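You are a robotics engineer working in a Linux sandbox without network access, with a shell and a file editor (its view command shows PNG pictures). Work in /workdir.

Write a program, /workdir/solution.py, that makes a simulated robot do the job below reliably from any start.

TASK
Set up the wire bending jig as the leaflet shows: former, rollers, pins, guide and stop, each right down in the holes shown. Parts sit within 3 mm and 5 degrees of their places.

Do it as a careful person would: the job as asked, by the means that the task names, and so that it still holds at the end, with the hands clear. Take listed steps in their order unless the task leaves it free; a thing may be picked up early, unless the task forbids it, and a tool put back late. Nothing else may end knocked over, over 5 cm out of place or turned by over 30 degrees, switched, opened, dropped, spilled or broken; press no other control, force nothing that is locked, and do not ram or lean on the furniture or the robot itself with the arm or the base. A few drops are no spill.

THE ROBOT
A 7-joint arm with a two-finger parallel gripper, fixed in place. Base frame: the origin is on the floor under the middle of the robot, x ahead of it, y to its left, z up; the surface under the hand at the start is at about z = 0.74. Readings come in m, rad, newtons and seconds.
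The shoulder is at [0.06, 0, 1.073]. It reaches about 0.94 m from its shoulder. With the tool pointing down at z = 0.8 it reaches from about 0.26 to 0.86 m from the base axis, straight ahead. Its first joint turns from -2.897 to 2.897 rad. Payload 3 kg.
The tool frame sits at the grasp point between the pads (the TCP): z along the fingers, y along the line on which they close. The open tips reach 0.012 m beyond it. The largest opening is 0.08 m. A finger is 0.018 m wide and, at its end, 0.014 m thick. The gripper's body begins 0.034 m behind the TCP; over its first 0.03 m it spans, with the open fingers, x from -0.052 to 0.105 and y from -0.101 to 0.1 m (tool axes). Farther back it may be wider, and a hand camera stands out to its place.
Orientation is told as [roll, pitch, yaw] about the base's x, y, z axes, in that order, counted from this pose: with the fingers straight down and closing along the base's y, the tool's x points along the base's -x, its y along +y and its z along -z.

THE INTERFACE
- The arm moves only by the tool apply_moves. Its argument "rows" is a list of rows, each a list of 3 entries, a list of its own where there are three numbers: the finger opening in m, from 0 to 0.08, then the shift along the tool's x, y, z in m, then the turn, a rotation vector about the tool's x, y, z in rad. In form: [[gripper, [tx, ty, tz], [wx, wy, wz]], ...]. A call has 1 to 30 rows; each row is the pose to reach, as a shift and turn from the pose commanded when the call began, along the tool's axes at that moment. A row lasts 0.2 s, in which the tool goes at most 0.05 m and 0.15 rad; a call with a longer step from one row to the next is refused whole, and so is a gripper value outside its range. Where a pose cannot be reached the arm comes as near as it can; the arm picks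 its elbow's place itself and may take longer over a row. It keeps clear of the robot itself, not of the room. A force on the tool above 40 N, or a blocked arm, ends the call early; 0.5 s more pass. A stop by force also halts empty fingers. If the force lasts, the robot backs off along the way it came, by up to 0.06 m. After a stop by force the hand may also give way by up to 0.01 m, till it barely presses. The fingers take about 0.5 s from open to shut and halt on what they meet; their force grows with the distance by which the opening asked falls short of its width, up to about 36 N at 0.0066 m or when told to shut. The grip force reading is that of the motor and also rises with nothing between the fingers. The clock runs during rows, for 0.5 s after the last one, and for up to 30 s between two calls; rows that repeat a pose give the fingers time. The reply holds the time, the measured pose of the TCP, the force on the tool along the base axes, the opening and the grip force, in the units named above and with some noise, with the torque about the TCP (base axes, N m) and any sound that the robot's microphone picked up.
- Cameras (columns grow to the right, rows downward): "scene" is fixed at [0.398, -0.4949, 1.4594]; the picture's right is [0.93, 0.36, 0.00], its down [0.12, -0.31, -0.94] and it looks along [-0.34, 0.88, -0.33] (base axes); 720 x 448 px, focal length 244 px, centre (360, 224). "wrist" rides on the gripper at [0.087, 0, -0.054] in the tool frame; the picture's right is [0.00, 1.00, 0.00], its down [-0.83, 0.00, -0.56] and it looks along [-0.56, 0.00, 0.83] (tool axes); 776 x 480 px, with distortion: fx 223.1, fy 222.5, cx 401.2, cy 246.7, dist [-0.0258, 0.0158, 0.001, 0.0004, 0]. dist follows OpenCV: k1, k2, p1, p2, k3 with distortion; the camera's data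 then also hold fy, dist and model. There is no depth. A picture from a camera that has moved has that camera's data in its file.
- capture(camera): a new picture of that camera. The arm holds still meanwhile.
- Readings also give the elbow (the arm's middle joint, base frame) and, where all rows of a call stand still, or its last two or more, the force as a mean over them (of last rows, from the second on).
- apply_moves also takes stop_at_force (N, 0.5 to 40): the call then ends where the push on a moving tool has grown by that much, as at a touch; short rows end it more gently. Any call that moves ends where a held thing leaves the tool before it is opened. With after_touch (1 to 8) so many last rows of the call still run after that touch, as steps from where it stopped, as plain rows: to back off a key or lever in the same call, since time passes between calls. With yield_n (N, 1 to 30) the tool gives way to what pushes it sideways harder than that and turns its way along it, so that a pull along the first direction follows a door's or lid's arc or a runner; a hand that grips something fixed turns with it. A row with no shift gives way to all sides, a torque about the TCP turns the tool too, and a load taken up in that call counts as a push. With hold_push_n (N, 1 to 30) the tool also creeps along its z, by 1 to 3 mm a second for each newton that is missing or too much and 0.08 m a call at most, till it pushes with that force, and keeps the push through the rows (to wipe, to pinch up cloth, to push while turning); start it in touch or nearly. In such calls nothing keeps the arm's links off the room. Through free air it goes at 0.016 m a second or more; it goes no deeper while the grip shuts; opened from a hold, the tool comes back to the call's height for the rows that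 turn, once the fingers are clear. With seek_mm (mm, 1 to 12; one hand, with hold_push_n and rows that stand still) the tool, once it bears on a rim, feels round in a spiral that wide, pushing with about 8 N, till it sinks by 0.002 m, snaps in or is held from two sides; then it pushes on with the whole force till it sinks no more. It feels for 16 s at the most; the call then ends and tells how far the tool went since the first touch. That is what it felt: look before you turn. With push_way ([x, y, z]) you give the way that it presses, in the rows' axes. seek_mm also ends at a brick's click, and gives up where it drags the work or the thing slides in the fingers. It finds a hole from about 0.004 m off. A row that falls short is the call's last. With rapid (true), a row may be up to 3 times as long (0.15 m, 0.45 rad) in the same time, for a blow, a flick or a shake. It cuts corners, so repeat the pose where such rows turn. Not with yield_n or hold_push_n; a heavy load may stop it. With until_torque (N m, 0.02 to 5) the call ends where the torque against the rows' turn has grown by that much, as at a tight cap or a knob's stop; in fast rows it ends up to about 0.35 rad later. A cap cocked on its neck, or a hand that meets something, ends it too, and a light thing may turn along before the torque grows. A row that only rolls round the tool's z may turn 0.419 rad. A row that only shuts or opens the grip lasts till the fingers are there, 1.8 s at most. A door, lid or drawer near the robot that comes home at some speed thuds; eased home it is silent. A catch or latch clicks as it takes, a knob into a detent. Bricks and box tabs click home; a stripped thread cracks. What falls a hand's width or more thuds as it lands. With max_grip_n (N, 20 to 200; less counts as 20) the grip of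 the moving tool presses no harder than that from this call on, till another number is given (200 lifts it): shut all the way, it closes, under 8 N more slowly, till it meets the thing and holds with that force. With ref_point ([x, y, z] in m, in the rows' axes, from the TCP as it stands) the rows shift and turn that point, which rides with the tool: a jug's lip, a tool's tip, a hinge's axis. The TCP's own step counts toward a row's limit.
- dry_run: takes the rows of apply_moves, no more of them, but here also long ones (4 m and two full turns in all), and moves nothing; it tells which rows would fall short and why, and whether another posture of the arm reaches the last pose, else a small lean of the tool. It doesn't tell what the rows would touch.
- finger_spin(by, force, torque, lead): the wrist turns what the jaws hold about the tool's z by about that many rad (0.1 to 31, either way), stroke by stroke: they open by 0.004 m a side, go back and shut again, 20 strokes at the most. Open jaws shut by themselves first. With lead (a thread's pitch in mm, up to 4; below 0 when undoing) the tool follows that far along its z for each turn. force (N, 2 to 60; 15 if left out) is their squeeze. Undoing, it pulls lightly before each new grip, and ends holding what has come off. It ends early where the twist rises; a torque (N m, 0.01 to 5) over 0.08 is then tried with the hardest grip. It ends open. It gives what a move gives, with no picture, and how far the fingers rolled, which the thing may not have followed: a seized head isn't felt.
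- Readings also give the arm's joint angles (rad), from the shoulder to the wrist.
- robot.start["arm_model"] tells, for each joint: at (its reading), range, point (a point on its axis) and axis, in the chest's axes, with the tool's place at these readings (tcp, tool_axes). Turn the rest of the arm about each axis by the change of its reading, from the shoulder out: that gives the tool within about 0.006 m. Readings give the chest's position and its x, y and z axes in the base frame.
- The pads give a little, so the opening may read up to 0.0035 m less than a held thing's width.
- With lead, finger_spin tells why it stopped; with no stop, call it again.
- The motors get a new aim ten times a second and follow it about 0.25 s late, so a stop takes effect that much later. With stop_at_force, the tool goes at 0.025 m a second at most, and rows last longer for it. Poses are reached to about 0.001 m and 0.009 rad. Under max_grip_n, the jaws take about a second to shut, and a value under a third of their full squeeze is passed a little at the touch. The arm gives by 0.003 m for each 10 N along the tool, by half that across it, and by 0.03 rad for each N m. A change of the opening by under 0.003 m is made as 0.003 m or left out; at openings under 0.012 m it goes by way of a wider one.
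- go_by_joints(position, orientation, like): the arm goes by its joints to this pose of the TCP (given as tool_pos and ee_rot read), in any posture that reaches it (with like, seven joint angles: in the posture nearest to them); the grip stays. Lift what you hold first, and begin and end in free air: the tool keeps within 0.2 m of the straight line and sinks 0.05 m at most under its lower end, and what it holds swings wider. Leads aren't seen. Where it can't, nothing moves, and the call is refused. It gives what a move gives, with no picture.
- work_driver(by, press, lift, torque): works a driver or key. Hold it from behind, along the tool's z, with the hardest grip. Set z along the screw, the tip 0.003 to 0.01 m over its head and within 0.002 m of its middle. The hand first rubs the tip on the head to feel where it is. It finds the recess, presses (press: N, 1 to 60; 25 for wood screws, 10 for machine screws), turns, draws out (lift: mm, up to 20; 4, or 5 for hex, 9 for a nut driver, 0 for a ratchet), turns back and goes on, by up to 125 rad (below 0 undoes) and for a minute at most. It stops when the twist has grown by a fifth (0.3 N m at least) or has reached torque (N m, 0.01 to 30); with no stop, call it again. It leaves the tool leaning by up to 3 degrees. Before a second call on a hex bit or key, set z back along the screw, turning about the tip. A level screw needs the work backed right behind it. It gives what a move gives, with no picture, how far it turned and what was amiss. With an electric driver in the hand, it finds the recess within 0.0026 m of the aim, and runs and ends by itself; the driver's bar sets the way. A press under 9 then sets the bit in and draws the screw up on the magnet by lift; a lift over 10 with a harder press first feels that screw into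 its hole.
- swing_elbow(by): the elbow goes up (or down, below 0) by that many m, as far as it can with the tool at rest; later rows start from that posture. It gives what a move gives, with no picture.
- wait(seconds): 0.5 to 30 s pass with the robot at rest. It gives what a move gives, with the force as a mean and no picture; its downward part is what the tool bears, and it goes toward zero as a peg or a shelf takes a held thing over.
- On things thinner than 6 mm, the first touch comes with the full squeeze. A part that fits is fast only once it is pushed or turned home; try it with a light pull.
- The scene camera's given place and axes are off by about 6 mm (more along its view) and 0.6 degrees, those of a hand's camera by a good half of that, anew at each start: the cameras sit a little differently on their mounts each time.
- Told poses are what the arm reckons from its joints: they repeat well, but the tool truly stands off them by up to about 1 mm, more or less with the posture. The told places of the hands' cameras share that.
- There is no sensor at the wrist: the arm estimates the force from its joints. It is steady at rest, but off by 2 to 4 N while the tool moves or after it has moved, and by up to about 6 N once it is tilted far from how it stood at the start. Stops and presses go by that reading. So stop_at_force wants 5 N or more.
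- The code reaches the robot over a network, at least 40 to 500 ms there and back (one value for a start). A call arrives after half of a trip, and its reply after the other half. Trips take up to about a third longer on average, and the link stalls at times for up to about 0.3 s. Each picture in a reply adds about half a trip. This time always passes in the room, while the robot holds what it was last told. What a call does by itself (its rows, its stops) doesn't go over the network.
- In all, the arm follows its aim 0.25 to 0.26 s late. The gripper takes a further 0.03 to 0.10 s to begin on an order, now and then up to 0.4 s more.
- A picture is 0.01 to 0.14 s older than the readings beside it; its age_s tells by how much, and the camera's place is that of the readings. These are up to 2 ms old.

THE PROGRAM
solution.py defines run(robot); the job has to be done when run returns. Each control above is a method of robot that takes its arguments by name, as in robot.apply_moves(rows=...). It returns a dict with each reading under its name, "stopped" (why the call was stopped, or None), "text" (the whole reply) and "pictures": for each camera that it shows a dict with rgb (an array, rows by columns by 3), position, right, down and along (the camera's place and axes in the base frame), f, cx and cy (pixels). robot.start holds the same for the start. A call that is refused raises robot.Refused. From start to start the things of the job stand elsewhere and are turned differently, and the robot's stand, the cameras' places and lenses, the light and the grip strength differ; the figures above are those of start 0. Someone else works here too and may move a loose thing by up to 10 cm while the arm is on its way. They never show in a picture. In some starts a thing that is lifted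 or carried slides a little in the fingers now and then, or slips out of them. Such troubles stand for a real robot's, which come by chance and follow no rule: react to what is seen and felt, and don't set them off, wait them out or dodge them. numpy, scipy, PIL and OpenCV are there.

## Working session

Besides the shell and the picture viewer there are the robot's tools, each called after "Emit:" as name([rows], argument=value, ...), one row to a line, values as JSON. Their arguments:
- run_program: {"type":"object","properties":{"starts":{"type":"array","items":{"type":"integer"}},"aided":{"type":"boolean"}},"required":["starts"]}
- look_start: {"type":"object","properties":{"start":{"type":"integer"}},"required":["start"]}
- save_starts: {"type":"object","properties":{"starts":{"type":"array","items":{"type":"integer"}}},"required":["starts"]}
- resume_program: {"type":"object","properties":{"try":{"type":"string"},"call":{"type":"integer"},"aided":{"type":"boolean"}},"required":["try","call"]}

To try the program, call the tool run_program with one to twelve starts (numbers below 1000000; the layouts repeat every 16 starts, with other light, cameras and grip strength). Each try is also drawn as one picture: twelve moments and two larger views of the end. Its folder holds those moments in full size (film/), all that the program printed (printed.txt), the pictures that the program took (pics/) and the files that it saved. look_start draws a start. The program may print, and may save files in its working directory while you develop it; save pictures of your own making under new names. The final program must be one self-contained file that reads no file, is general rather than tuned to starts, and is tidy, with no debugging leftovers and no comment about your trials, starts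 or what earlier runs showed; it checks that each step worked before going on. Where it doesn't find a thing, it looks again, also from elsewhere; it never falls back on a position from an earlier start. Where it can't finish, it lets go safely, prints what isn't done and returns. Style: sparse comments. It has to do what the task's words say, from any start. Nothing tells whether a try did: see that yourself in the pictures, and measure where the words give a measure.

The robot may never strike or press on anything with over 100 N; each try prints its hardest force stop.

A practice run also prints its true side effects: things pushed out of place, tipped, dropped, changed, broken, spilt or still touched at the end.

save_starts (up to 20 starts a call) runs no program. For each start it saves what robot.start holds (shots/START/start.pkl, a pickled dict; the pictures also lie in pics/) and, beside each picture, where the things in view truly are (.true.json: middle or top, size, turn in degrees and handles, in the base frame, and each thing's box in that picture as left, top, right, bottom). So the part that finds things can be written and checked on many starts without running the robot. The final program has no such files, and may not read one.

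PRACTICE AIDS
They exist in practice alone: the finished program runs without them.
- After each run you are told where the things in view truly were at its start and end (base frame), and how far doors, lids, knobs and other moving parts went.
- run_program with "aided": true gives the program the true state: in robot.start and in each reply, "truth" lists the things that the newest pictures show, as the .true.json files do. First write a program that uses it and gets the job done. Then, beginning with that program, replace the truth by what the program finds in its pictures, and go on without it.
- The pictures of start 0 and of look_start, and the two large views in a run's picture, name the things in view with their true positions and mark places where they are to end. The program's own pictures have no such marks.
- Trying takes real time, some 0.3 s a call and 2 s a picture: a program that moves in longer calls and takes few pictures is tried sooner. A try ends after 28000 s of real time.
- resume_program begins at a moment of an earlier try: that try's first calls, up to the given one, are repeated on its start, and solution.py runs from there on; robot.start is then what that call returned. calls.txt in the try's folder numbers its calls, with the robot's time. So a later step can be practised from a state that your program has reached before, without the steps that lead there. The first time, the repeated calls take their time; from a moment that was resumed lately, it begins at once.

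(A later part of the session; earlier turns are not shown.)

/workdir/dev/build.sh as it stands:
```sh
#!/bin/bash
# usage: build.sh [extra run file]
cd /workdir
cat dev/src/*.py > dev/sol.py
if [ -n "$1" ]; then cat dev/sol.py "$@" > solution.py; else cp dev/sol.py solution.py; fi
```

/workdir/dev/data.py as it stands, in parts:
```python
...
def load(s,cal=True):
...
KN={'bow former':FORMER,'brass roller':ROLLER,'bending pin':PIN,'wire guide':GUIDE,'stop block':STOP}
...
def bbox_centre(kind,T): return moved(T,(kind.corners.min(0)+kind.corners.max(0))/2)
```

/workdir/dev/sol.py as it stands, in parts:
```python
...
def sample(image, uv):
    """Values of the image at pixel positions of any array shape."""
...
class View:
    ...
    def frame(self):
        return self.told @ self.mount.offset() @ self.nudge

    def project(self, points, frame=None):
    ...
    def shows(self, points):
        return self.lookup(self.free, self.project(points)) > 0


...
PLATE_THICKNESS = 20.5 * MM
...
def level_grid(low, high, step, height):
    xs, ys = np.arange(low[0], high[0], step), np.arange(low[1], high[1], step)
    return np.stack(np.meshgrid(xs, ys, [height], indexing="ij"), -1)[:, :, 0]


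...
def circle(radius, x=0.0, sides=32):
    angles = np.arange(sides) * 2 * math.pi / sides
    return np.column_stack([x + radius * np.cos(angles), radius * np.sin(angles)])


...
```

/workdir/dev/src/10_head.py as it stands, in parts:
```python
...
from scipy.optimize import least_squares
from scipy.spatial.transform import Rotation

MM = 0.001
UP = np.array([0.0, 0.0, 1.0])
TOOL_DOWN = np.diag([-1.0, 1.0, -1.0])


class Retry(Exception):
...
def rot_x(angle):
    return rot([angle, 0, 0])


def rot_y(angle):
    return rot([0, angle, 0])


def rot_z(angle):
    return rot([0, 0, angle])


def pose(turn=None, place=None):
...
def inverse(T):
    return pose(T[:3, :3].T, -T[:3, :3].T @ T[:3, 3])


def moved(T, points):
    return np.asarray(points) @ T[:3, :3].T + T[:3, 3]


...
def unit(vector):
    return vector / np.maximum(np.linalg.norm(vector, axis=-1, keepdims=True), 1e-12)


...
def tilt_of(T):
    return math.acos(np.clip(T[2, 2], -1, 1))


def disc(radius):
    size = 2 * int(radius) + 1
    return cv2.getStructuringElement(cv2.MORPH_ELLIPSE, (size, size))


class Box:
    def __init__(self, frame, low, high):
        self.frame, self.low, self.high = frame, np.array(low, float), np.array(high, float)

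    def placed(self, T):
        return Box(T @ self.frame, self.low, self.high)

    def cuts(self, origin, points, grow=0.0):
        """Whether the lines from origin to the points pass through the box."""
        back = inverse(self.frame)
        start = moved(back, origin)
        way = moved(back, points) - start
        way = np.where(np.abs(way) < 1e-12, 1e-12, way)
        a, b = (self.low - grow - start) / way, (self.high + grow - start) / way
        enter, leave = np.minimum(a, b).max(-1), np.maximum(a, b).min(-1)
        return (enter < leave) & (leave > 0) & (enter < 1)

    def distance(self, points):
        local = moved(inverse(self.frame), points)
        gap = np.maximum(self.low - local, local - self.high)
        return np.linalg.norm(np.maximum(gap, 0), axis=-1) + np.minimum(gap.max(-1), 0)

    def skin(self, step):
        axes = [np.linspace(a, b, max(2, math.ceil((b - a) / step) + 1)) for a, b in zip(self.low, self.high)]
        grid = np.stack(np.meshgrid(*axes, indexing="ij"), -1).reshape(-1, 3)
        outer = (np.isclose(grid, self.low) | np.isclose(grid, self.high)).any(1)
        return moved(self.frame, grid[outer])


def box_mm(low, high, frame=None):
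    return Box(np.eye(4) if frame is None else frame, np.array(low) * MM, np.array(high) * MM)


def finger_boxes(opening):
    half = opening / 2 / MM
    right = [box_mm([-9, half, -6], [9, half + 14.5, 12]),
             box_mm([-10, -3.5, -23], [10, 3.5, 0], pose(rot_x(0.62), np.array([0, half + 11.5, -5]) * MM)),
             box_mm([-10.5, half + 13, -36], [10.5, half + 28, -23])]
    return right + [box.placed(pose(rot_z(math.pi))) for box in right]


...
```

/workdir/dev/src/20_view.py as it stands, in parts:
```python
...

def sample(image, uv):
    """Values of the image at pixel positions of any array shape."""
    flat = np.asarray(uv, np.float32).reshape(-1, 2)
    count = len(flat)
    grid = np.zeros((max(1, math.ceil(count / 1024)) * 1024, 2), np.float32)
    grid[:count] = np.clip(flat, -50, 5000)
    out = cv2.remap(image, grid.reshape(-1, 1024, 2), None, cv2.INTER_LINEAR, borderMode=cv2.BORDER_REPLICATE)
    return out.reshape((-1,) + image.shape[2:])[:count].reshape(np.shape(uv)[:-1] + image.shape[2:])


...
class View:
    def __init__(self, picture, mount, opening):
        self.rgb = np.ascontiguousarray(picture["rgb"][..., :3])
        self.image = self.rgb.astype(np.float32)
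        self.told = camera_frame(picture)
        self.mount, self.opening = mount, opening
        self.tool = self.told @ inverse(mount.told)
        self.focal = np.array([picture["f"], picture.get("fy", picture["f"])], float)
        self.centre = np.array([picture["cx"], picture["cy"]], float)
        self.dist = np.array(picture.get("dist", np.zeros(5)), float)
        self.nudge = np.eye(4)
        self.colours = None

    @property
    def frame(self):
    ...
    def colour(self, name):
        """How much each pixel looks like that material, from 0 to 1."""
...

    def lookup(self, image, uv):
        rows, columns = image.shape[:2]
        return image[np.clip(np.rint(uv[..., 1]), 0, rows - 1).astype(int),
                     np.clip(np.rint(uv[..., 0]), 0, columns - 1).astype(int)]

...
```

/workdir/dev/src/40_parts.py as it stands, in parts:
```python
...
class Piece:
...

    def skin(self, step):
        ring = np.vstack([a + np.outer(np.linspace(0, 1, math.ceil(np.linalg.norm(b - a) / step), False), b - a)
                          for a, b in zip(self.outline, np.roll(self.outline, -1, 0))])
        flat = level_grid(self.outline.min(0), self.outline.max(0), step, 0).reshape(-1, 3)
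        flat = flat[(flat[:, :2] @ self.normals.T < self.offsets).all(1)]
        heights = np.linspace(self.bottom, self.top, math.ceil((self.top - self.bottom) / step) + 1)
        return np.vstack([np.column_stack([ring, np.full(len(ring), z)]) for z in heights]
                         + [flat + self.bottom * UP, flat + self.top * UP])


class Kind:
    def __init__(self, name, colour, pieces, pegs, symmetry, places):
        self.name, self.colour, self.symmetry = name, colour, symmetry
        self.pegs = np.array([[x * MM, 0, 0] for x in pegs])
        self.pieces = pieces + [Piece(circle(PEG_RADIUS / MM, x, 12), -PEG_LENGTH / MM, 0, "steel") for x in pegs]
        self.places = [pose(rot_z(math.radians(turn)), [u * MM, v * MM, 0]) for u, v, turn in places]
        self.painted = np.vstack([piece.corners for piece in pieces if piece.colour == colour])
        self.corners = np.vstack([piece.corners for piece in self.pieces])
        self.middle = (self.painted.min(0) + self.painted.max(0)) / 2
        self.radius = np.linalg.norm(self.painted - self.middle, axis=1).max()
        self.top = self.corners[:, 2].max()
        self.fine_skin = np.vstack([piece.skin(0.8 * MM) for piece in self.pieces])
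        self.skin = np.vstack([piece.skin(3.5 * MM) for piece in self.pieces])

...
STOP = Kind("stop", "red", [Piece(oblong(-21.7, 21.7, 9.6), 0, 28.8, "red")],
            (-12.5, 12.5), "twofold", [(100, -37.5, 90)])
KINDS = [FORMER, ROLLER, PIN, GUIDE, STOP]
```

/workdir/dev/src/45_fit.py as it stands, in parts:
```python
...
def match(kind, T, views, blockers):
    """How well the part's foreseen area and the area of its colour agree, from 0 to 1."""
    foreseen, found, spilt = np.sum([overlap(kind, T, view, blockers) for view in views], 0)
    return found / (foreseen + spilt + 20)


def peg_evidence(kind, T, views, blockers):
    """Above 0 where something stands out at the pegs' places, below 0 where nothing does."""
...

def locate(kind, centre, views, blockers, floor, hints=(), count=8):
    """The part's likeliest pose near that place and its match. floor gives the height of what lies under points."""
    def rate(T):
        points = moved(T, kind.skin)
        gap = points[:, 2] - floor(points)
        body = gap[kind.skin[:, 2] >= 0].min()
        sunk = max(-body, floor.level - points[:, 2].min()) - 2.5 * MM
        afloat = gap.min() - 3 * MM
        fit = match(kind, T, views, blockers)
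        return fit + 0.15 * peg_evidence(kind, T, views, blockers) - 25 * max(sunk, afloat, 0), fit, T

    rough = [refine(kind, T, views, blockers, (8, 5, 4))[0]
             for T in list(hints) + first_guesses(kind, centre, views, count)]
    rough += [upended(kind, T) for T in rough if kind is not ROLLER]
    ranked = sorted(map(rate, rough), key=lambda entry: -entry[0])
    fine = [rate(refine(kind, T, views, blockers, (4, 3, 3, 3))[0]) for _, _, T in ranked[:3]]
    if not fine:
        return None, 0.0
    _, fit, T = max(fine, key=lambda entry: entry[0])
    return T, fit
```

View /workdir/v/a.png

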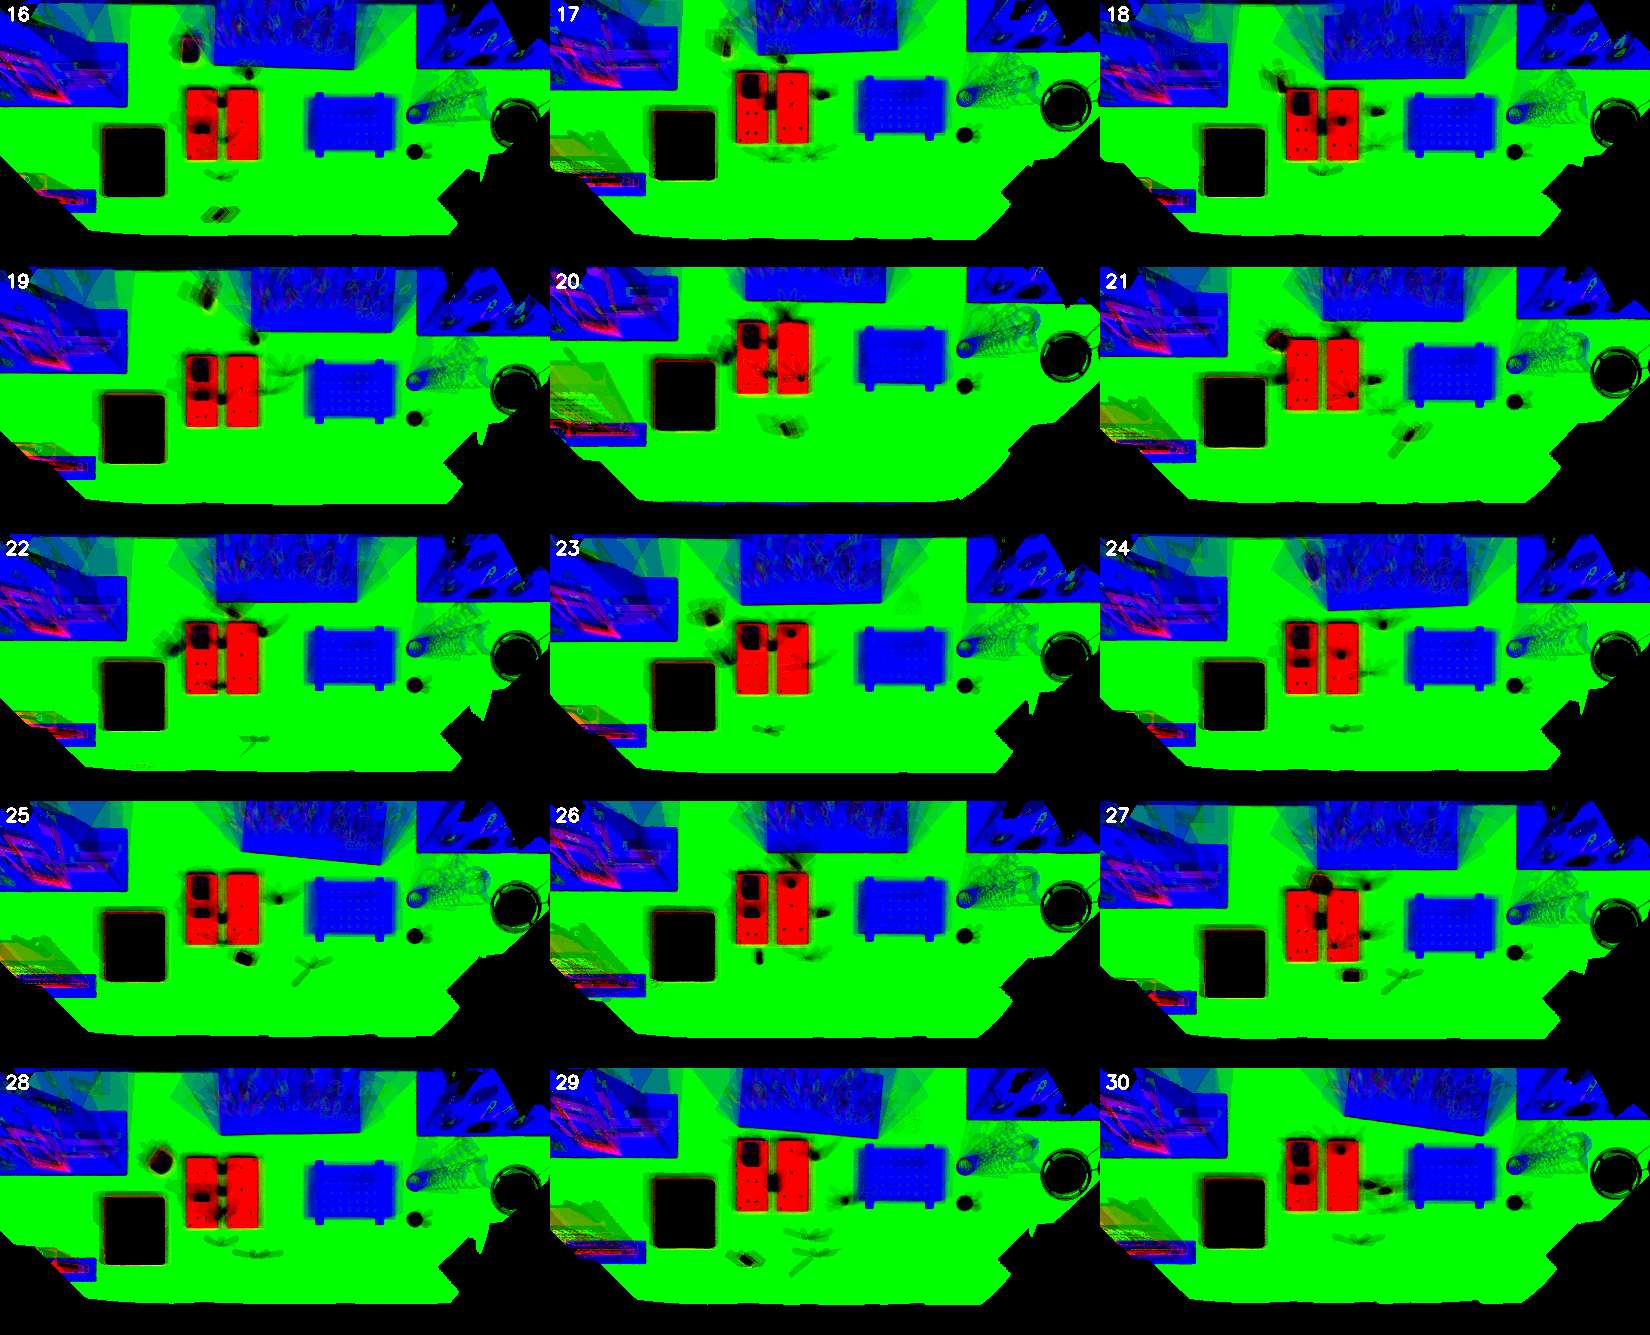

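```bash
cd /workdir; python - <<'E'
import re
s=open('dev/src/10_head.py').read()
old=s[s.index('class Box:'):]
new='''class Box:
    """A box about a frame's origin. spare is the room that it wants round itself when it moves."""

    def __init__(self, frame, half, spare=0.0):
        self.frame, self.half, self.spare = frame, np.array(half, float), spare

    @property
    def top(self):
        return self.frame[2, 3] + np.abs(self.frame[2, :3]) @ self.half

    def placed(self, T):
        return Box(T @ self.frame, self.half, self.spare)

    def cuts(self, origin, points, grow=0.0):
        """Whether the lines from origin to the points pass through the box."""
        back = inverse(self.frame)
        start = moved(back, origin)
        way = moved(back, points) - start
        way = np.where(np.abs(way) < 1e-12, 1e-12, way)
        a, b = (-self.half - grow - start) / way, (self.half + grow - start) / way
        enter, leave = np.minimum(a, b).max(-1), np.maximum(a, b).min(-1)
        return (enter < leave) & (leave > 0) & (enter < 1)

    def holds(self, points, grow=0.0):
        return (np.abs(moved(inverse(self.frame), points)) <= self.half + grow).all(-1)

    def lies_under(self, points, grow=0.0):
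        return (np.abs(moved(inverse(self.frame), points)) <= self.half + grow)[..., :2].all(-1)


def box_between(low, high, frame=None, spare=0.0):
    low, high = np.array(low, float), np.array(high, float)
    return Box((np.eye(4) if frame is None else frame) @ pose(None, (low + high) / 2), (high - low) / 2, spare)


def box_mm(low, high, spare, frame=None):
    return box_between(np.array(low) * MM, np.array(high) * MM, frame, spare * MM)


def box_gaps(relative, half, other_half):
    """Gaps between pairs of boxes by their separating axes; relative is the other's frame in the first's."""
    R, t = relative[:, :3, :3], relative[:, :3, 3]
    A = np.abs(R)
    faces = np.abs(t) - half - np.einsum("nij,nj->ni", A, other_half)
    other_faces = np.abs(np.einsum("nij,ni->nj", R, t)) - other_half - np.einsum("nij,ni->nj", A, half)
    b, c = [1, 2, 0], [2, 0, 1]
    edges = (np.abs(t[:, c, None] * R[:, b] - t[:, b, None] * R[:, c])
             - half[:, b, None] * A[:, c] - half[:, c, None] * A[:, b]
             - other_half[:, None, b] * A[:, :, c] - other_half[:, None, c] * A[:, :, b])
    edges = np.where(A < 0.999, edges / np.sqrt(np.maximum(1 - R ** 2, 1e-6)), -1)
    return np.max([faces.max(1), other_faces.max(1), edges.max((1, 2))], 0)


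def slack(frames, boxes, obstacles):
    """For each frame, the room that the boxes on it have beyond their spare, up to AMPLE."""
    frames = np.reshape(frames, (-1, 4, 4))
    least = np.full(len(frames), AMPLE)
    if not (len(frames) and obstacles):
        return least
    backs = np.array([inverse(box.frame) for box in obstacles])
    halves = np.array([box.half for box in obstacles])
    for box in boxes:
        placed = frames @ box.frame
        middles = np.einsum("oij,nj->noi", backs[:, :3], placed[:, :, 3])
        away = np.linalg.norm(np.maximum(np.abs(middles) - halves, 0), axis=-1)
        k, near = np.nonzero(away < np.linalg.norm(box.half) + box.spare + AMPLE)
        if len(k):
            gaps = box_gaps(backs[near] @ placed[k], halves[near], np.tile(box.half, (len(k), 1)))
            np.minimum.at(least, k, gaps - box.spare)
    return least


def finger_boxes(opening):
    half = opening / 2 / MM
    right = [box_mm([-9, half, -6], [9, half + 14.5, 12], 1.5),
             box_mm([-10, -3.5, -23], [10, 3.5, 0], 2, pose(rot_x(0.62), np.array([0, half + 11.5, -5]) * MM)),
             box_mm([-10.5, half + 13, -36], [10.5, half + 28, -23], 2.5)]
    return right + [box.placed(pose(rot_z(math.pi))) for box in right]


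PALM = [box_mm([-20, -102, -62], [20, 102, -34], 4), box_mm([-30, -102, -115], [30, 102, -62], 4)]
HAND_BODY = PALM + [box_mm([-53, -17, -84], [-20, 17, -45], 4),
                    box_mm([-14, -15, -26], [14, 15, 1], 5, pose(rot_y(-0.597), np.array([84, 0, -54]) * MM)),
                    box_mm([30, -7, -100], [80, 7, -68], 5),
                    box_mm([-44, -92, -160], [44, 44, -112], 6),
                    box_mm([-50, -50, -290], [50, 50, -160], 8)]
'''
s=s.replace(old,new)
s=s.replace('''TOOL_DOWN = np.diag([-1.0, 1.0, -1.0])
''','''TOOL_DOWN = np.diag([-1.0, 1.0, -1.0])
AMPLE = 12 * MM
''')
open('dev/src/10_head.py','w').write(s)
E
cat > dev/t10.py <<'E'
from data import *
from scipy.stats import theilslopes
for s in map(int,sys.argv[1:]):
    D=load(s); C=D['plate'][:3,3]; lev=C[2]-PLATE_THICKNESS
    vs=D['views']['survey']+D['views']['cal']+D['views']['leaflet']
    t=[t for t in D['truth'].values() if t['name']=='bending jig leaflet'][0]
    F=pose(rot_z(math.radians(t['yaw']+90)),[*t['centre'][:2],lev])
    res=[]
    for x0 in np.arange(-0.105,-0.085,0.002):
      for lean in np.arange(26,40,1.):
        g=level_grid([-0.18,0.02],[0.18,0.2],0.003,0)
        p=moved(F,np.stack([x0+g[...,1]*math.sin(math.radians(lean)),g[...,0],g[...,1]*math.cos(math.radians(lean))],-1))
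        I=np.array([np.log(sample(v.image,v.project(p)).mean(-1)+10) for v in vs]); W=np.array([v.shows(p) for v in vs])
        I=I-ndimage.gaussian_filter(I,(0,5,5)); m=(I*W).sum(0)/np.maximum(W.sum(0),1)
        res.append((((I-m)**2*W).sum()/W.sum(),x0,lean))
    print(s,sorted(res)[:2])
    # rack height
    res=[]
    for h in np.arange(0.012,0.024,0.001):
        p=level_grid([C[0]-0.09,C[1]+0.29],[C[0]+0.09,C[1]+0.35],0.001,lev+h)
        I=np.array([np.log(sample(v.image,v.project(p)).mean(-1)+10) for v in vs]); W=np.array([v.shows(p) for v in vs])
        I=I-ndimage.gaussian_filter(I,(0,5,5)); m=(I*W).sum(0)/np.maximum(W.sum(0),1)
        res.append((((I-m)**2*W).sum()/W.sum(),h))
    print('  rack',min(res))
E
bash dev/build.sh; python dev/t10.py 16 19 24
```

```text
16 [(np.float64(0.002693275141650185), np.float64(-0.10099999999999999), np.float64(30.0)), (np.float64(0.003018405173256214), np.float64(-0.103), np.float64(31.0))]
  rack (np.float64(0.0022328583542293827), np.float64(0.019000000000000006))
19 [(np.float64(0.003240868949825588), np.float64(-0.10099999999999999), np.float64(30.0)), (np.float64(0.0033477662530637703), np.float64(-0.09899999999999999), np.float64(29.0))]
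  rack (np.float64(0.0023401883994050563), np.float64(0.018000000000000006))
24 [(np.float64(0.0035213167711046606), np.float64(-0.09899999999999999), np.float64(30.0)), (np.float64(0.004122331592572066), np.float64(-0.09699999999999999), np.float64(29.0))]
  rack (np.float64(0.006460352949881999), np.float64(0.018000000000000006))
```

```bash
cd /workdir; python - <<'E'
s=open('dev/src/20_view.py').read()
s=s.replace('''    def lookup(self, image, uv):''','''    @property
    def labels(self):
        """Each pixel's material as its number in MATERIALS."""
        if self.classed is None:
            levels = np.array([np.full_like(self.free, 110)] + [self.colour(name) for name in MATERIALS[2:]])
            self.classed = (levels.argmax(0) + 1).astype(np.uint8) * self.free
        return self.classed

    def lookup(self, image, uv):''')
s=s.replace('''        self.colours = None

''','''        self.colours = self.classed = None

''')
s=s.replace('''def sample(image, uv):''','''MATERIALS = ["unseen", "other", "orange", "brass", "green", "blue", "red", "wood", "bench", "paper"]


def sample(image, uv):''')
open('dev/src/20_view.py','w').write(s)
s=open('dev/src/40_parts.py').read()
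s=s.replace('''    def skin(self, step):
        ring''','''    def boxes(self):
        """Boxes that together enclose the piece."""
        low, high = self.outline.min(0), self.outline.max(0)
        if np.ptp(self.offsets) > 0.1 * MM:
            return [box_between([*low, self.bottom], [*high, self.top], spare=2 * MM)]
        radius = self.offsets[0]
        return [box_between([-radius, -0.58 * radius, self.bottom], [radius, 0.58 * radius, self.top],
                            pose(rot_z(k * math.pi / 3), [*(low + high) / 2, 0]), 2 * MM) for k in range(3)]

    def skin(self, step):
        ring''')
s=s.replace('''        self.fine_skin = np.vstack([piece.skin(0.8 * MM) for piece in self.pieces])
''','''        self.boxes = [box for piece in self.pieces for box in piece.boxes()]
''')
open('dev/src/40_parts.py','w').write(s)
E
cat > dev/src/50_scene.py <<'E'


# ---------------------------------------------------------------- the bench and what stands on it

RACK_HEIGHT = 18 * MM
TRAY_HEIGHT = 27 * MM
LEAFLET_LEAN = math.radians(30)
LEAFLET_LENGTH = 0.31
CELL = 3 * MM


def shares(views, points):
    """For each material, the share of the views of a point that show it there, and how many views those are."""
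    flat = points.reshape(-1, 3)
    counts = np.zeros((len(MATERIALS), len(flat)), np.float32)
    for view in views:
        eye = view.frame[:3, 3]
        steep = np.flatnonzero(np.hypot(*(flat - eye)[:, :2].T) < 2.5 * (eye[2] - flat[:, 2]))
        counts[view.lookup(view.labels, view.project(flat[steep])), steep] += 1
    counts = counts.reshape((-1,) + points.shape[:-1])
    seen = counts[1:].sum(0)
    return dict(zip(MATERIALS, counts / np.maximum(seen, 1))), seen


def patches(mask, least_area, opening=0):
    mask = cv2.morphologyEx(mask.astype(np.uint8), cv2.MORPH_OPEN, disc(opening))
    count, labels, stats, _ = cv2.connectedComponentsWithStats(mask)
    return [labels == k for k in range(1, count) if stats[k, cv2.CC_STAT_AREA] * CELL ** 2 >= least_area]


def box_round(points, bottom, top, grow=0.0):
    middle, size, degrees = cv2.minAreaRect((points[:, :2] / MM).astype(np.float32))
    half = np.array(size) * MM / 2 + grow
    return box_between([*-half, bottom], [*half, top], pose(rot_z(math.radians(degrees)), [*np.array(middle) * MM, 0]))


def leaflet_on(grid, patch, level):
    """The slab that a leaflet fills, from the straight edge on which it stands toward the robot."""
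    columns = np.flatnonzero(patch.any(0))
    edge = grid[patch.argmax(0)[columns], columns]
    pairs = np.random.default_rng(0).integers(len(edge), size=(200, 2))
    normals = unit(np.cross(edge[pairs[:, 0]] - edge[pairs[:, 1]], UP))
    near = np.abs(np.einsum("nij,nj->ni", edge - edge[pairs[:, :1]], normals)) < 1.5 * CELL
    edge = edge[near[(near.sum(1) * (np.abs(normals[:, 0]) > 0.6)).argmax()]]
    slope, offset = np.polyfit(edge[:, 1], edge[:, 0], 1)
    frame = pose(rot_z(-math.atan(slope)), [offset - CELL / 2, 0, level])
    along = moved(inverse(frame), edge)[:, 1]
    if np.ptp(along) < 0.1:
        return None
    return box_between([0, along.min() - CELL, 0], [0.16, along.max() + CELL, LEAFLET_LENGTH],
                       frame @ pose(rot_y(LEAFLET_LEAN)))


class Scene:
    """What stands on the bench besides the parts, as boxes."""

    def __init__(self, plate, views):
        self.plate, self.level = plate, plate[2, 3] - PLATE_THICKNESS
        self.bench = box_between([0, -2, self.level - 0.5], [2, 2, self.level])
        self.grid = level_grid([0.24, -0.9], [1.02, 0.9], CELL, self.level + 3 * MM)
        self.blocks = [box_mm([-126, -76, -21], [126, 76, 0], 0, plate)]
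        self.leaflets, self.trays, self.things = [], [], []
        share, seen = shares(views, self.grid)
        self.bare = (share["bench"] > 0.6) & (seen >= 2)
        covered = (share["bench"] < 0.15) & (seen >= 2)
        self.find_racks(views)
        for patch in patches(covered & (share["red"] > 0.8), 0.008, 9):
            self.trays.append(box_round(self.grid[patch], self.level, self.level + TRAY_HEIGHT, 2 * CELL))
        covered &= ~self.blocks[0].lies_under(self.grid, 25 * MM)
        for patch in patches(covered & (share["paper"] > 0.4), 0.008, 1):
            leaflet = leaflet_on(self.grid, patch, self.level)
            if leaflet:
                self.leaflets.append(leaflet)
        for box in self.blocks + self.trays + self.leaflets:
            covered &= ~box.holds(self.grid, 10 * MM)
        for patch in patches(cv2.morphologyEx(covered.astype(np.uint8), cv2.MORPH_CLOSE, disc(2)), 3e-4, 1):
            self.add_thing(self.grid[patch], views)

    def find_racks(self, views):
        tops = self.grid + (RACK_HEIGHT - 3 * MM) * UP
        share, seen = shares(views, tops)
        wood = (share["wood"] > 0.5) & (share["bench"] < 0.1) & (seen >= 3)
        for patch in patches(wood, 0.005, 2):
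            box = box_round(tops[patch], self.level, self.level + RACK_HEIGHT, 0.8 * CELL)
            if box.half[:2].min() > 25 * MM:
                self.blocks.append(box)

    def add_thing(self, foot, views):
        """A box over that footprint, as high as no view shows bare bench through it."""
        if np.ptp(foot, axis=0).max() > 0.4:
            return
        heights = np.arange(0, 0.25, 5 * MM)
        columns = foot[::max(1, len(foot) // 200), None] + heights[:, None] * UP
        through = np.zeros(columns.shape[:2])
        for view in views:
            open_bench = cv2.erode((view.labels == MATERIALS.index("bench")).astype(np.uint8), disc(3))
            through += view.lookup(open_bench, view.project(columns))
        height = heights[np.percentile((np.cumsum(through > 0, 1) == 0).sum(1), 90).astype(int).clip(0, len(heights) - 1)]
        self.things.append(box_round(foot, self.level, self.level + height + 8 * MM, 2 * CELL))

    def floor(self, points):
        heights = np.full(points.shape[:-1], self.level)
        for box in self.blocks:
            heights[box.lies_under(points)] = box.top
        return heights

    @property
    def blockers(self):
        return self.blocks + self.leaflets


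def sightings(scene, views):
    """For each kind, the places where the views agree on its colour."""
    step = 4 * MM
    grid = level_grid([0.24, -0.9], [1.0, 0.9], step, scene.level)
    points = grid[:, :, None] + np.arange(6, 60, 8)[:, None] * MM * UP
    probe, seen = shares(views, points[::2, ::2, 1::2])
    tinted = np.max([probe[kind.colour] for kind in KINDS], (0, 3)) > 0.25
    tinted = cv2.dilate(cv2.resize(tinted.astype(np.uint8), grid.shape[1::-1], interpolation=cv2.INTER_NEAREST), disc(3))
    points = points[tinted > 0].reshape(-1, 3)
    for box in scene.leaflets:
        points = points[~box.holds(points, 5 * MM)]
    for box in scene.blocks:
        points = points[~box.holds(points)]
    share, seen = shares(views, points)
    found = {}
    for kind in KINDS:
        good = (share[kind.colour] > 0.5) & (share["bench"] + share["wood"] < 0.25) & (share[kind.colour] * seen > 1.9)
        for tray in scene.trays if kind is STOP else []:
            good &= ~tray.lies_under(points, 4 * MM)
        spots, weights = points[good], (share[kind.colour] ** 4 * np.sqrt(seen))[good]
        found[kind] = []
        while len(spots) and len(found[kind]) < 8:
            tree = cKDTree(spots)
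            groups = tree.query_ball_point(spots, kind.radius)
            middle = spots[np.argmax([weights[group].sum() for group in groups])]
            for _ in range(3):
                group = tree.query_ball_point(middle, kind.radius + step)
                middle = np.average(spots[group], 0, weights[group])
            found[kind].append(middle)
            rest = np.linalg.norm(spots - middle, axis=1) > kind.radius + 2 * step
            spots, weights = spots[rest], weights[rest]
    return found


def best_views(views, point, count):
    """Near views of that point from sides that differ."""
    left = [view for view in views if view.shows(point + 12 * MM * np.vstack([np.eye(3), -np.eye(3)])).all()]
    chosen = []
    while left and len(chosen) < count:
        def worth(view):
            way = view.frame[:3, 3] - point
            novelty = min([np.linalg.norm(unit(way) - unit(other.frame[:3, 3] - point)) for other in chosen] + [0.6])
            return (novelty + 0.05) / np.linalg.norm(way) ** 1.5
        chosen.append(max(left, key=worth))
        left.remove(chosen[-1])
    return chosen
E
sed -i 's/^from scipy.spatial.transform import Rotation/from scipy.spatial import cKDTree\nfrom scipy.spatial.transform import Rotation/' dev/src/10_head.py
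python - <<'E'
s=open('/workdir/dev/src/45_fit.py').read()
s=s.replace('''def locate(kind, centre, views, blockers, floor, hints=(), count=8):
    """The part's likeliest pose near that place and its match. floor gives the height of what lies under points."""''','''def locate(kind, centre, views, blockers, scene, hints=(), count=8):
    """The part's likeliest pose near that place and its match."""''')
s=s.replace("floor(points)","scene.floor(points)").replace("floor.level","scene.level")
open('/workdir/dev/src/45_fit.py','w').write(s)
E
cat > dev/t11.py <<'E'
from data import *
def show(b,C): return '%s h%s top%.3f yaw%.0f'%(np.round(b.frame[:2,3]-C[:2],3),np.round(b.half,3),b.top-C[2]+0.0205,np.degrees(math.atan2(b.frame[1,0],b.frame[0,0])))
for s in map(int,sys.argv[1:]):
    D=load(s); C=D['plate'][:3,3]
    vs=D['views']['survey']+D['views']['cal']
    t0=time.time(); sc=Scene(D['plate'],vs); t1=time.time(); F=sightings(sc,vs); t2=time.time()
    print('==',s,'%.1f %.1f'%(t1-t0,t2-t1),len(sc.blocks),len(sc.leaflets),len(sc.trays),len(sc.things))
    if len(sys.argv)<4:
      for n in('blocks','leaflets','trays','things'):
        for b in getattr(sc,n): print('  ',n,show(b,C))
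    for kind,L in F.items():
        o=[]
        for p in L:
            T,f=locate(kind,p,best_views(vs,p,4),sc.blockers,sc,count=4)
            d,t=min(((np.linalg.norm(p-t['centre']),t) for t in D['parts'] if KN[t['name']] is kind),key=lambda e:e[0])
            o.append('%.2f(%s)'%(f,'d%.0f t%.0f/%d'%(np.linalg.norm(bbox_centre(kind,T)-t['centre'])*1000,np.degrees(tilt_of(T)),t['tilt']) if d<0.03 and T is not None else 'FALSE %s'%np.round(p-C,2)))
        print('  ',kind.name,' '.join(o))
    print('   %.1f'%(time.time()-t2))
E
bash dev/build.sh; python dev/t11.py 16 24
```

```text
== 16 0.6 0.4 4 3 1 9
   blocks [0. 0.] h[0.126 0.076 0.01 ] top0.021 yaw-90
   blocks [0.001 0.322] h[0.106 0.046 0.009] top0.018 yaw0
   blocks [-0.059  0.443] h[0.046 0.044 0.009] top0.018 yaw0
   blocks [0.044 0.442] h[0.046 0.062 0.009] top0.018 yaw90
   leaflets [0.202 0.802] h[0.08  0.137 0.155] top0.268 yaw0
   leaflets [ 0.316 -0.418] h[0.08  0.216 0.155] top0.268 yaw0
   leaflets [0.319 0.192] h[0.08  0.21  0.155] top0.268 yaw-2
   trays [-0.113  0.647] h[0.093 0.107 0.014] top0.027 yaw90
   things [-0.269  0.392] h[0.011 0.022 0.034] top0.068 yaw45
   things [-0.23   0.848] h[0.093 0.04  0.126] top0.253 yaw90
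   things [-0.079 -0.196] h[0.027 0.027 0.027] top0.053 yaw0
   things [ 0.013 -0.488] h[0.06  0.08  0.064] top0.128 yaw45
   things [ 0.035 -0.213] h[0.032 0.05  0.054] top0.108 yaw21
   things [0.154 0.301] h[0.016 0.014 0.126] top0.253 yaw45
   things [0.23  0.472] h[0.034 0.048 0.032] top0.063 yaw90
   things [ 0.236 -0.665] h[0.048 0.026 0.126] top0.253 yaw0
   things [0.283 0.871] h[0.034 0.07  0.126] top0.253 yaw0
   former 0.86(d4 t1/0) 0.86(FALSE [ 0.25  0.48 -0.01]) 0.62(FALSE [0.19 0.09 0.03]) 0.88(FALSE [0.16 0.47 0.03])
   roller 0.79(FALSE [-0.08 -0.19 -0.  ]) 0.92(d3 t25/31) 0.89(d4 t92/92) 0.70(FALSE [-0.1  -0.17  0.02]) 0.83(FALSE [0.18 0.07 0.02]) 0.83(FALSE [0.14 0.28 0.02])
   pin 0.49(FALSE [-0.   -0.45  0.  ]) 0.49(FALSE [ 0.03 -0.48 -0.  ]) 0.52(FALSE [-0.02 -0.42  0.02]) 0.61(FALSE [-0.02 -0.49 -0.  ]) 0.58(FALSE [-0.04 -0.45  0.01]) 0.54(FALSE [ 0.02 -0.52 -0.01]) 0.93(d3 t2/0) 0.56(FALSE [ 0.18 -0.55  0.03])
   guide 0.95(d3 t4/0)
   stop 0.94(d3 t0/0) 0.90(FALSE [0.18 0.01 0.03]) 0.76(FALSE [0.2  0.29 0.03]) 0.87(FALSE [0.19 0.16 0.03])
   4.5
== 24 0.6 0.4 3 3 1 7
   blocks [0. 0.] h[0.126 0.076 0.01 ] top0.021 yaw-90
   blocks [0.    0.322] h[0.046 0.106 0.009] top0.018 yaw90
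   blocks [-0.006  0.442] h[0.1   0.046 0.009] top0.018 yaw0
   leaflets [0.203 0.878] h[0.08  0.21  0.155] top0.268 yaw-0
   leaflets [0.299 0.16 ] h[0.08  0.212 0.155] top0.268 yaw2
   leaflets [ 0.316 -0.419] h[0.08  0.217 0.155] top0.268 yaw-0
   trays [-0.112  0.648] h[0.093 0.105 0.014] top0.027 yaw90
   things [-0.228  0.84 ] h[0.084 0.04  0.126] top0.253 yaw90
   things [-0.08  -0.196] h[0.028 0.027 0.024] top0.048 yaw45
   things [ 0.012 -0.493] h[0.058 0.08  0.049] top0.098 yaw43
   things [ 0.034 -0.211] h[0.026 0.044 0.041] top0.083 yaw45
   things [ 0.242 -0.668] h[0.048 0.026 0.126] top0.253 yaw0
   things [0.272 0.405] h[0.042 0.027 0.036] top0.073 yaw0
   things [0.324 0.955] h[0.136 0.074 0.126] top0.253 yaw90
   former 0.91(d3 t2/0) 0.82(FALSE [0.18 0.05 0.03]) 0.91(FALSE [ 0.1   0.45 -0.01])
   roller 0.77(FALSE [-0.08 -0.19 -0.01]) 0.93(d3 t0/0) 0.94(d1 t1/0) 0.69(FALSE [-0.1  -0.17  0.02]) 0.88(FALSE [0.17 0.03 0.03])
   pin 0.48(FALSE [-0.01 -0.45  0.  ]) 0.49(FALSE [ 0.03 -0.48 -0.  ]) 0.61(FALSE [-0.02 -0.49 -0.  ]) 0.54(FALSE [-0.02 -0.42  0.02]) 0.61(FALSE [-0.04 -0.45  0.01]) 0.40(FALSE [ 0.   -0.52 -0.01]) 0.83(d2 t1/0) 0.54(FALSE [ 0.04 -0.51 -0.01])
   guide 0.96(d3 t3/0)
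   stop 0.93(d3 t2/0) 0.95(FALSE [ 0.18 -0.03  0.03]) 0.94(FALSE [ 0.28  0.42 -0.01]) 0.89(FALSE [0.18 0.12 0.03]) 0.86(FALSE [0.17 0.25 0.03]) 0.94(FALSE [0.22 0.41 0.03])
   4.6
```

```bash
cd /workdir; python - <<'E'
s=open('dev/src/50_scene.py').read()
a=s.index('class Scene:'); b=s.index('def best_views')
s=s[:a]+'''class Scene:
    """What stands on the bench besides the parts, as boxes."""

    def __init__(self, plate, views):
        self.plate, self.views, self.level = plate, views, plate[2, 3] - PLATE_THICKNESS
        self.bench = box_between([0, -2, self.level - 0.5], [2, 2, self.level])
        self.grid = level_grid(*WORK_AREA, CELL, self.level + 3 * MM)
        self.share, seen = shares(views, self.grid)
        self.bare = (self.share["bench"] > 0.6) & (seen >= 2)
        self.covered = (self.share["bench"] < 0.15) & (seen >= 2)
        self.blocks = [box_mm([-126, -76, -21], [126, 76, 0], 0, plate)] + self.racks()
        self.trays = [box_round(self.grid[patch], self.level, self.level + TRAY_HEIGHT, CELL)
                      for patch in patches(self.covered & (self.share["red"] > 0.8), 0.008, 9)]
        self.covered &= ~self.blocks[0].lies_under(self.grid, 25 * MM)
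        slabs = [leaflet_on(self.grid, patch, self.level)
                 for patch in patches(self.covered & (self.share["paper"] > 0.4), 0.008, 1)]
        self.leaflets = [slab for slab in slabs if slab]
        self.blockers = self.blocks + self.leaflets
        for box in self.blockers + self.trays:
            self.covered &= ~box.holds(self.grid, 12 * MM)
        self.things = []

    def racks(self):
        tops = level_grid(*WORK_AREA, CELL, self.level + RACK_HEIGHT)
        share, seen = shares(self.views, tops)
        found = []
        for patch in patches((share["bench"] < 0.15) & (share["paper"] < 0.3) & (seen >= 3), 0.008, 11):
            wood = patch & (share["wood"] > 0.6)
            if wood.sum() > 0.4 * patch.sum():
                found.append(box_round(tops[wood], self.level, self.level + RACK_HEIGHT, 0.8 * CELL))
        return found

    def find_things(self, parts):
        """Boxes over all other footprints, as high as the views show no bare bench through them."""
        left = self.covered.copy()
        for part in parts:
            away = np.linalg.norm(self.grid - part.centre, axis=-1) - part.kind.radius
            left &= (away > 15 * MM) & ((away > 70 * MM) | (self.share[part.kind.colour] < 0.2))
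        heights = np.arange(0, 0.25, 5 * MM)
        open_bench = [cv2.erode((view.labels == MATERIALS.index("bench")).astype(np.uint8), disc(3))
                      for view in self.views]
        self.things = []
        for patch in patches(cv2.morphologyEx(left.astype(np.uint8), cv2.MORPH_CLOSE, disc(2)), 4e-4, 2):
            foot = self.grid[patch]
            if np.ptp(foot, axis=0).max() < 0.4:
                columns = foot[::max(1, len(foot) // 200), None] + heights[:, None] * UP
                through = sum(view.lookup(mask, view.project(columns)) for view, mask in zip(self.views, open_bench))
                height = np.percentile((np.cumsum(through > 1, 1) == 0).sum(1), 95) * 5 * MM
                self.things.append(box_round(foot, self.level, self.level + height + 10 * MM, 2 * CELL))

    def floor(self, points):
        heights = np.full(points.shape[:-1], self.level)
        for box in self.blocks:
            heights[box.lies_under(points)] = box.top
        return heights


class Part:
    def __init__(self, kind, T, fit):
        self.kind, self.T, self.fit = kind, T, fit

    @property
    def centre(self):
        return moved(self.T, self.kind.middle)

    @property
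    def boxes(self):
        return [box.placed(self.T) for box in self.kind.boxes]


def sightings(scene, views, kinds):
    """For each kind, the places where the views agree on its colour."""
    step = 4 * MM
    grid = level_grid(*WORK_AREA, step, scene.level)
    points = grid[:, :, None] + np.arange(6, 60, 8)[:, None] * MM * UP
    probe, _ = shares(views, points[::2, ::2, 1::2])
    tinted = (np.max([probe[kind.colour] for kind in kinds], (0, 3)) > 0.25).astype(np.uint8)
    tinted = cv2.dilate(cv2.resize(tinted, grid.shape[1::-1], interpolation=cv2.INTER_NEAREST), disc(3))
    points = points[tinted > 0].reshape(-1, 3)
    for box in scene.blockers:
        points = points[~box.holds(points, 4 * MM)]
    share, seen = shares(views, points)
    empty = share["bench"] + share["wood"] + share["paper"]
    for kind in kinds:
        good = (share[kind.colour] > 0.5) & (empty < 0.25) & (share[kind.colour] * seen > 1.9)
        for tray in scene.trays if kind is STOP else []:
            good &= ~tray.lies_under(points, 8 * MM)
        spots, weights = points[good], share[kind.colour][good] ** 4
        while len(spots):
            tree = cKDTree(spots)
            some = spots[::1 + len(spots) // 300]
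            middle = some[np.argmax([weights[group].sum() for group in tree.query_ball_point(some, kind.radius)])]
            for _ in range(3):
                group = tree.query_ball_point(middle, kind.radius + step)
                middle = np.average(spots[group], 0, weights[group])
            yield kind, middle
            rest = np.linalg.norm(spots - middle, axis=1) > kind.radius + 2 * step
            spots, weights = spots[rest], weights[rest]


def stands_alone(kind, centre, views):
    """Whether the colour ends round that place, as it does not on a larger thing."""
    ring = np.column_stack([circle(1.3 * kind.radius + 3 * MM), np.zeros(32)])
    return np.mean([view.lookup(view.colour(kind.colour), view.project(centre + ring @ view.frame[:3, :3].T))
                    for view in views]) < 0.25 * 255


def find_parts(scene, views, kinds=KINDS):
    """All that may be a part, the likeliest first."""
    found = []
    for kind, centre in sightings(scene, views, kinds):
        near = best_views(views, centre, 4)
        if len(near) >= 2 and stands_alone(kind, centre, near):
            T, fit = locate(kind, centre, near, scene.blockers, scene, count=4)
            if fit > 0.6:
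                found.append(Part(kind, T, fit))
    parts = []
    for part in sorted(found, key=lambda part: -part.fit):
        if all(np.linalg.norm(part.centre - other.centre) > (part.kind.radius if other.kind is part.kind else 10 * MM)
               for other in parts):
            parts.append(part)
    return parts


'''+s[b:]
s=s.replace("CELL = 3 * MM\n","CELL = 3 * MM\nWORK_AREA = [0.24, -0.9], [1.02, 0.9]\n")
open('dev/src/50_scene.py','w').write(s)
s=open('dev/src/45_fit.py').read()
s=s.replace('''        fit = match(kind, T, views, blockers)
        return fit + 0.15 * peg_evidence(kind, T, views, blockers) - 25 * max(sunk, afloat, 0), fit, T
''','''        buried = max([box.holds(points, -2 * MM).mean() for box in scene.leaflets] + [0])
        fit = match(kind, T, views, blockers) - 25 * max(sunk, afloat, 0) - 2 * buried
        return fit + 0.15 * peg_evidence(kind, T, views, blockers), fit, T
''')
open('dev/src/45_fit.py','w').write(s)
E
cat > dev/t11.py <<'E'
from data import *
def show(b,C): return '%s h%s top%.3f yaw%.0f'%(np.round(b.frame[:2,3]-C[:2],3),np.round(b.half[:2],3),b.top-C[2]+0.0205,np.degrees(math.atan2(b.frame[1,0],b.frame[0,0])))
for s in map(int,sys.argv[1:]):
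    D=load(s); C=D['plate'][:3,3]
    vs=D['views']['survey']+D['views']['cal']
    t0=time.time(); sc=Scene(D['plate'],vs); t1=time.time(); F=find_parts(sc,vs); t2=time.time()
    sc.find_things([p for k in KINDS for p in [p for p in F if p.kind is k][:len(k.places)]])
    print('==',s,'%.1f %.1f'%(t1-t0,t2-t1),len(sc.blocks),len(sc.leaflets),len(sc.trays),len(sc.things),[np.round(np.sort(b.half[:2])*1000).tolist() for b in sc.blocks[1:]],[show(b,C) for b in sc.things if -0.15<b.frame[1,3]-C[1]<0.75],[round(b.top-sc.level,3) for b in sc.things if np.linalg.norm(b.frame[:2,3]-C[:2]-[0.03,-0.2])<0.04])
    o=[]
    for p in F:
        kind,T,f=p.kind,p.T,p.fit
        d,t=min(((np.linalg.norm(p.centre-t['centre']),t) for t in D['parts'] if KN[t['name']] is kind),key=lambda e:e[0])
        o.append('%s %.2f(%s)'%(kind.name,f,'d%.0f t%.0f/%d'%(np.linalg.norm(bbox_centre(kind,T)-t['centre'])*1000,np.degrees(tilt_of(T)),t['tilt']) if d<0.03 else 'FALSE %s'%np.round(p.centre-C,2)))
    print('  ',', '.join(o))
E
bash dev/build.sh; python dev/t11.py $(seq 16 31)
```

```text
== 16 0.6 5.9 3 3 1 9 [[47.0, 106.0], [46.0, 71.0]] ['[-0.095  0.442] h[0.05  0.014] top0.175 yaw90', '[0.095 0.442] h[0.05  0.021] top0.050 yaw90', '[0.383 0.17 ] h[0.027 0.015] top0.260 yaw90'] [np.float64(0.26)]
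   guide 0.95(d3 t4/0), stop 0.94(d3 t0/0), pin 0.90(d3 t2/0), roller 0.89(d4 t92/92), roller 0.88(d2 t26/31), former 0.88(d3 t1/0), pin 0.85(d3 t2/0), roller 0.77(FALSE [-0.08 -0.19  0.  ])
== 17 0.7 9.2 3 3 1 7 [[47.0, 106.0], [47.0, 107.0]] [] [np.float64(0.26)]
   roller 0.95(d2 t93/92), guide 0.95(d3 t49/45), former 0.92(d3 t2/0), stop 0.92(d2 t1/0), pin 0.88(d1 t2/0), roller 0.84(d2 t71/72), pin 0.84(d2 t1/0), roller 0.68(FALSE [-0.08 -0.19 -0.  ])
== 18 0.7 7.9 3 3 1 6 [[46.0, 106.0], [46.0, 106.0]] [] [np.float64(0.26)]
   guide 0.95(d1 t2/0), roller 0.92(d2 t2/0), former 0.92(d2 t2/0), roller 0.91(d1 t111/110), pin 0.86(d1 t0/0), pin 0.85(d1 t0/0), stop 0.85(d2 t2/0), roller 0.69(FALSE [-0.08 -0.19 -0.  ])
== 19 0.7 5.9 3 2 1 6 [[47.0, 106.0], [47.0, 94.0]] [] [np.float64(0.26)]
   guide 0.96(d4 t5/0), stop 0.93(d3 t2/0), former 0.93(d3 t2/0), pin 0.91(d3 t2/0), roller 0.89(d3 t91/92), pin 0.87(d3 t2/0), roller 0.77(d1 t1/0), roller 0.75(FALSE [-0.08 -0.19  0.  ])
== 20 0.7 6.7 3 4 1 7 [[49.0, 83.0], [49.0, 82.0]] ['[-0.086  0.32 ] h[0.048 0.024] top0.110 yaw90', '[-0.087  0.441] h[0.05  0.022] top0.140 yaw90'] [np.float64(0.26)]
   stop 0.94(d2 t1/0), pin 0.91(d3 t50/50), former 0.90(d3 t1/0), guide 0.90(d2 t5/0), pin 0.88(d2 t2/0), roller 0.85(d3 t0/0), roller 0.70(d3 t48/40), roller 0.65(FALSE [-0.08 -0.19 -0.  ])
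== 21 0.7 6.5 3 3 1 8 [[47.0, 92.0], [46.0, 88.0]] ['[-0.092  0.32 ] h[0.051 0.02 ] top0.080 yaw90', '[-0.098  0.443] h[0.051 0.014] top0.120 yaw90'] [np.float64(0.26)]
   pin 0.95(d1 t2/0), roller 0.92(d3 t111/110), stop 0.92(d2 t0/0), roller 0.89(d2 t0/0), guide 0.89(d2 t6/7), former 0.88(d3 t27/26), pin 0.87(d2 t1/0), roller 0.72(FALSE [-0.08 -0.19 -0.  ])
== 22 0.7 5.5 3 3 1 8 [[49.0, 106.0], [47.0, 65.0]] ['[-0.071  0.444] h[0.05  0.039] top0.145 yaw90'] [np.float64(0.26)]
   pin 0.98(d3 t48/50), roller 0.95(d3 t0/0), former 0.93(d3 t2/0), stop 0.92(d3 t1/0), guide 0.88(d3 t3/0), pin 0.82(d2 t0/0), roller 0.79(d3 t37/41), roller 0.73(FALSE [-0.08 -0.19  0.  ])
== 23 0.6 6.2 2 3 1 8 [[47.0, 104.0]] ['[-0.043  0.443] h[0.051 0.069] top0.150 yaw90'] [np.float64(0.26)]
   stop 0.95(d1 t2/0), roller 0.90(d2 t1/0), former 0.90(d2 t2/0), pin 0.87(d1 t0/0), pin 0.84(d2 t2/0), guide 0.83(d3 t2/0), roller 0.72(d1 t20/28), roller 0.69(FALSE [-0.09 -0.19  0.  ])
== 24 0.6 5.4 3 3 1 6 [[46.0, 106.0], [46.0, 95.0]] [] [np.float64(0.26)]
   guide 0.95(d3 t3/0), roller 0.94(d1 t1/0), roller 0.93(d3 t0/0), stop 0.93(d3 t2/0), former 0.91(d3 t2/0), pin 0.84(d1 t1/0), pin 0.83(d2 t1/0), roller 0.70(FALSE [-0.08 -0.19 -0.  ])
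== 25 0.7 6.5 3 3 1 7 [[47.0, 104.0], [47.0, 89.0]] [] [np.float64(0.26)]
   guide 0.95(d2 t4/0), roller 0.94(d1 t0/0), stop 0.91(d2 t92/90), former 0.91(d2 t2/0), pin 0.91(d2 t0/0), pin 0.84(d2 t0/0), roller 0.83(d0 t26/30), roller 0.77(FALSE [-0.08 -0.19  0.  ])
== 26 0.6 6.9 3 3 1 6 [[46.0, 104.0], [46.0, 89.0]] [] [np.float64(0.26)]
   guide 0.97(d3 t3/0), pin 0.95(d2 t91/90), former 0.94(d2 t1/0), roller 0.92(d2 t0/0), stop 0.92(d3 t1/0), roller 0.92(d3 t111/110), pin 0.89(d2 t1/0), roller 0.73(FALSE [-0.08 -0.19  0.  ])
== 27 0.7 4.6 3 3 1 9 [[46.0, 83.0], [46.0, 68.0]] ['[-0.091  0.319] h[0.051 0.021] top0.080 yaw90', '[-0.076  0.442] h[0.051 0.036] top0.165 yaw90'] [np.float64(0.26)]
   guide 0.97(d4 t48/45), roller 0.95(d2 t0/0), pin 0.94(d2 t1/0), stop 0.92(d3 t93/90), former 0.90(d3 t9/9), pin 0.86(d2 t1/0), roller 0.77(d0 t3/0), roller 0.68(FALSE [-0.09 -0.19  0.  ])
== 28 0.7 4.8 3 3 1 6 [[49.0, 106.0], [47.0, 92.0]] ['[-0.098  0.459] h[0.033 0.012] top0.191 yaw90'] [np.float64(0.26)]
   stop 0.96(d3 t1/0), guide 0.95(d3 t6/0), former 0.89(d3 t1/0), pin 0.82(d2 t1/0), roller 0.78(d3 t24/28), pin 0.78(d2 t2/0), roller 0.76(FALSE [-0.08 -0.19  0.  ]), roller 0.67(d3 t34/41)
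== 29 0.6 5.9 2 3 1 9 [[47.0, 106.0]] ['[-0.043  0.442] h[0.051 0.068] top0.095 yaw90', '[0.332 0.216] h[0.11  0.016] top0.260 yaw90'] [np.float64(0.26)]
   guide 0.96(d2 t45/45), roller 0.95(d2 t1/0), roller 0.93(d1 t0/0), stop 0.92(d2 t1/0), former 0.89(d2 t2/0), pin 0.87(d1 t2/0), pin 0.86(d2 t2/0), roller 0.70(FALSE [-0.09 -0.19 -0.01])
== 30 0.6 6.6 3 3 1 7 [[46.0, 104.0], [46.0, 95.0]] ['[ 0.333 -0.059] h[0.057 0.015] top0.260 yaw90'] [np.float64(0.26)]
   guide 0.96(d3 t3/0), roller 0.92(d3 t2/0), former 0.90(d4 t1/0), stop 0.89(d4 t1/0), roller 0.88(d4 t97/92), pin 0.85(d2 t1/0), pin 0.84(d3 t1/0), roller 0.70(FALSE [-0.08 -0.2  -0.01])
== 31 0.7 5.4 3 3 1 7 [[46.0, 106.0], [47.0, 104.0]] [] [np.float64(0.26)]
   guide 0.96(d1 t44/45), roller 0.96(d1 t0/0), stop 0.95(d2 t1/0), former 0.93(d2 t2/0), pin 0.91(d2 t1/0), roller 0.91(d2 t2/0), pin 0.85(d1 t1/0), roller 0.69(FALSE [-0.09 -0.2  -0.01])
```

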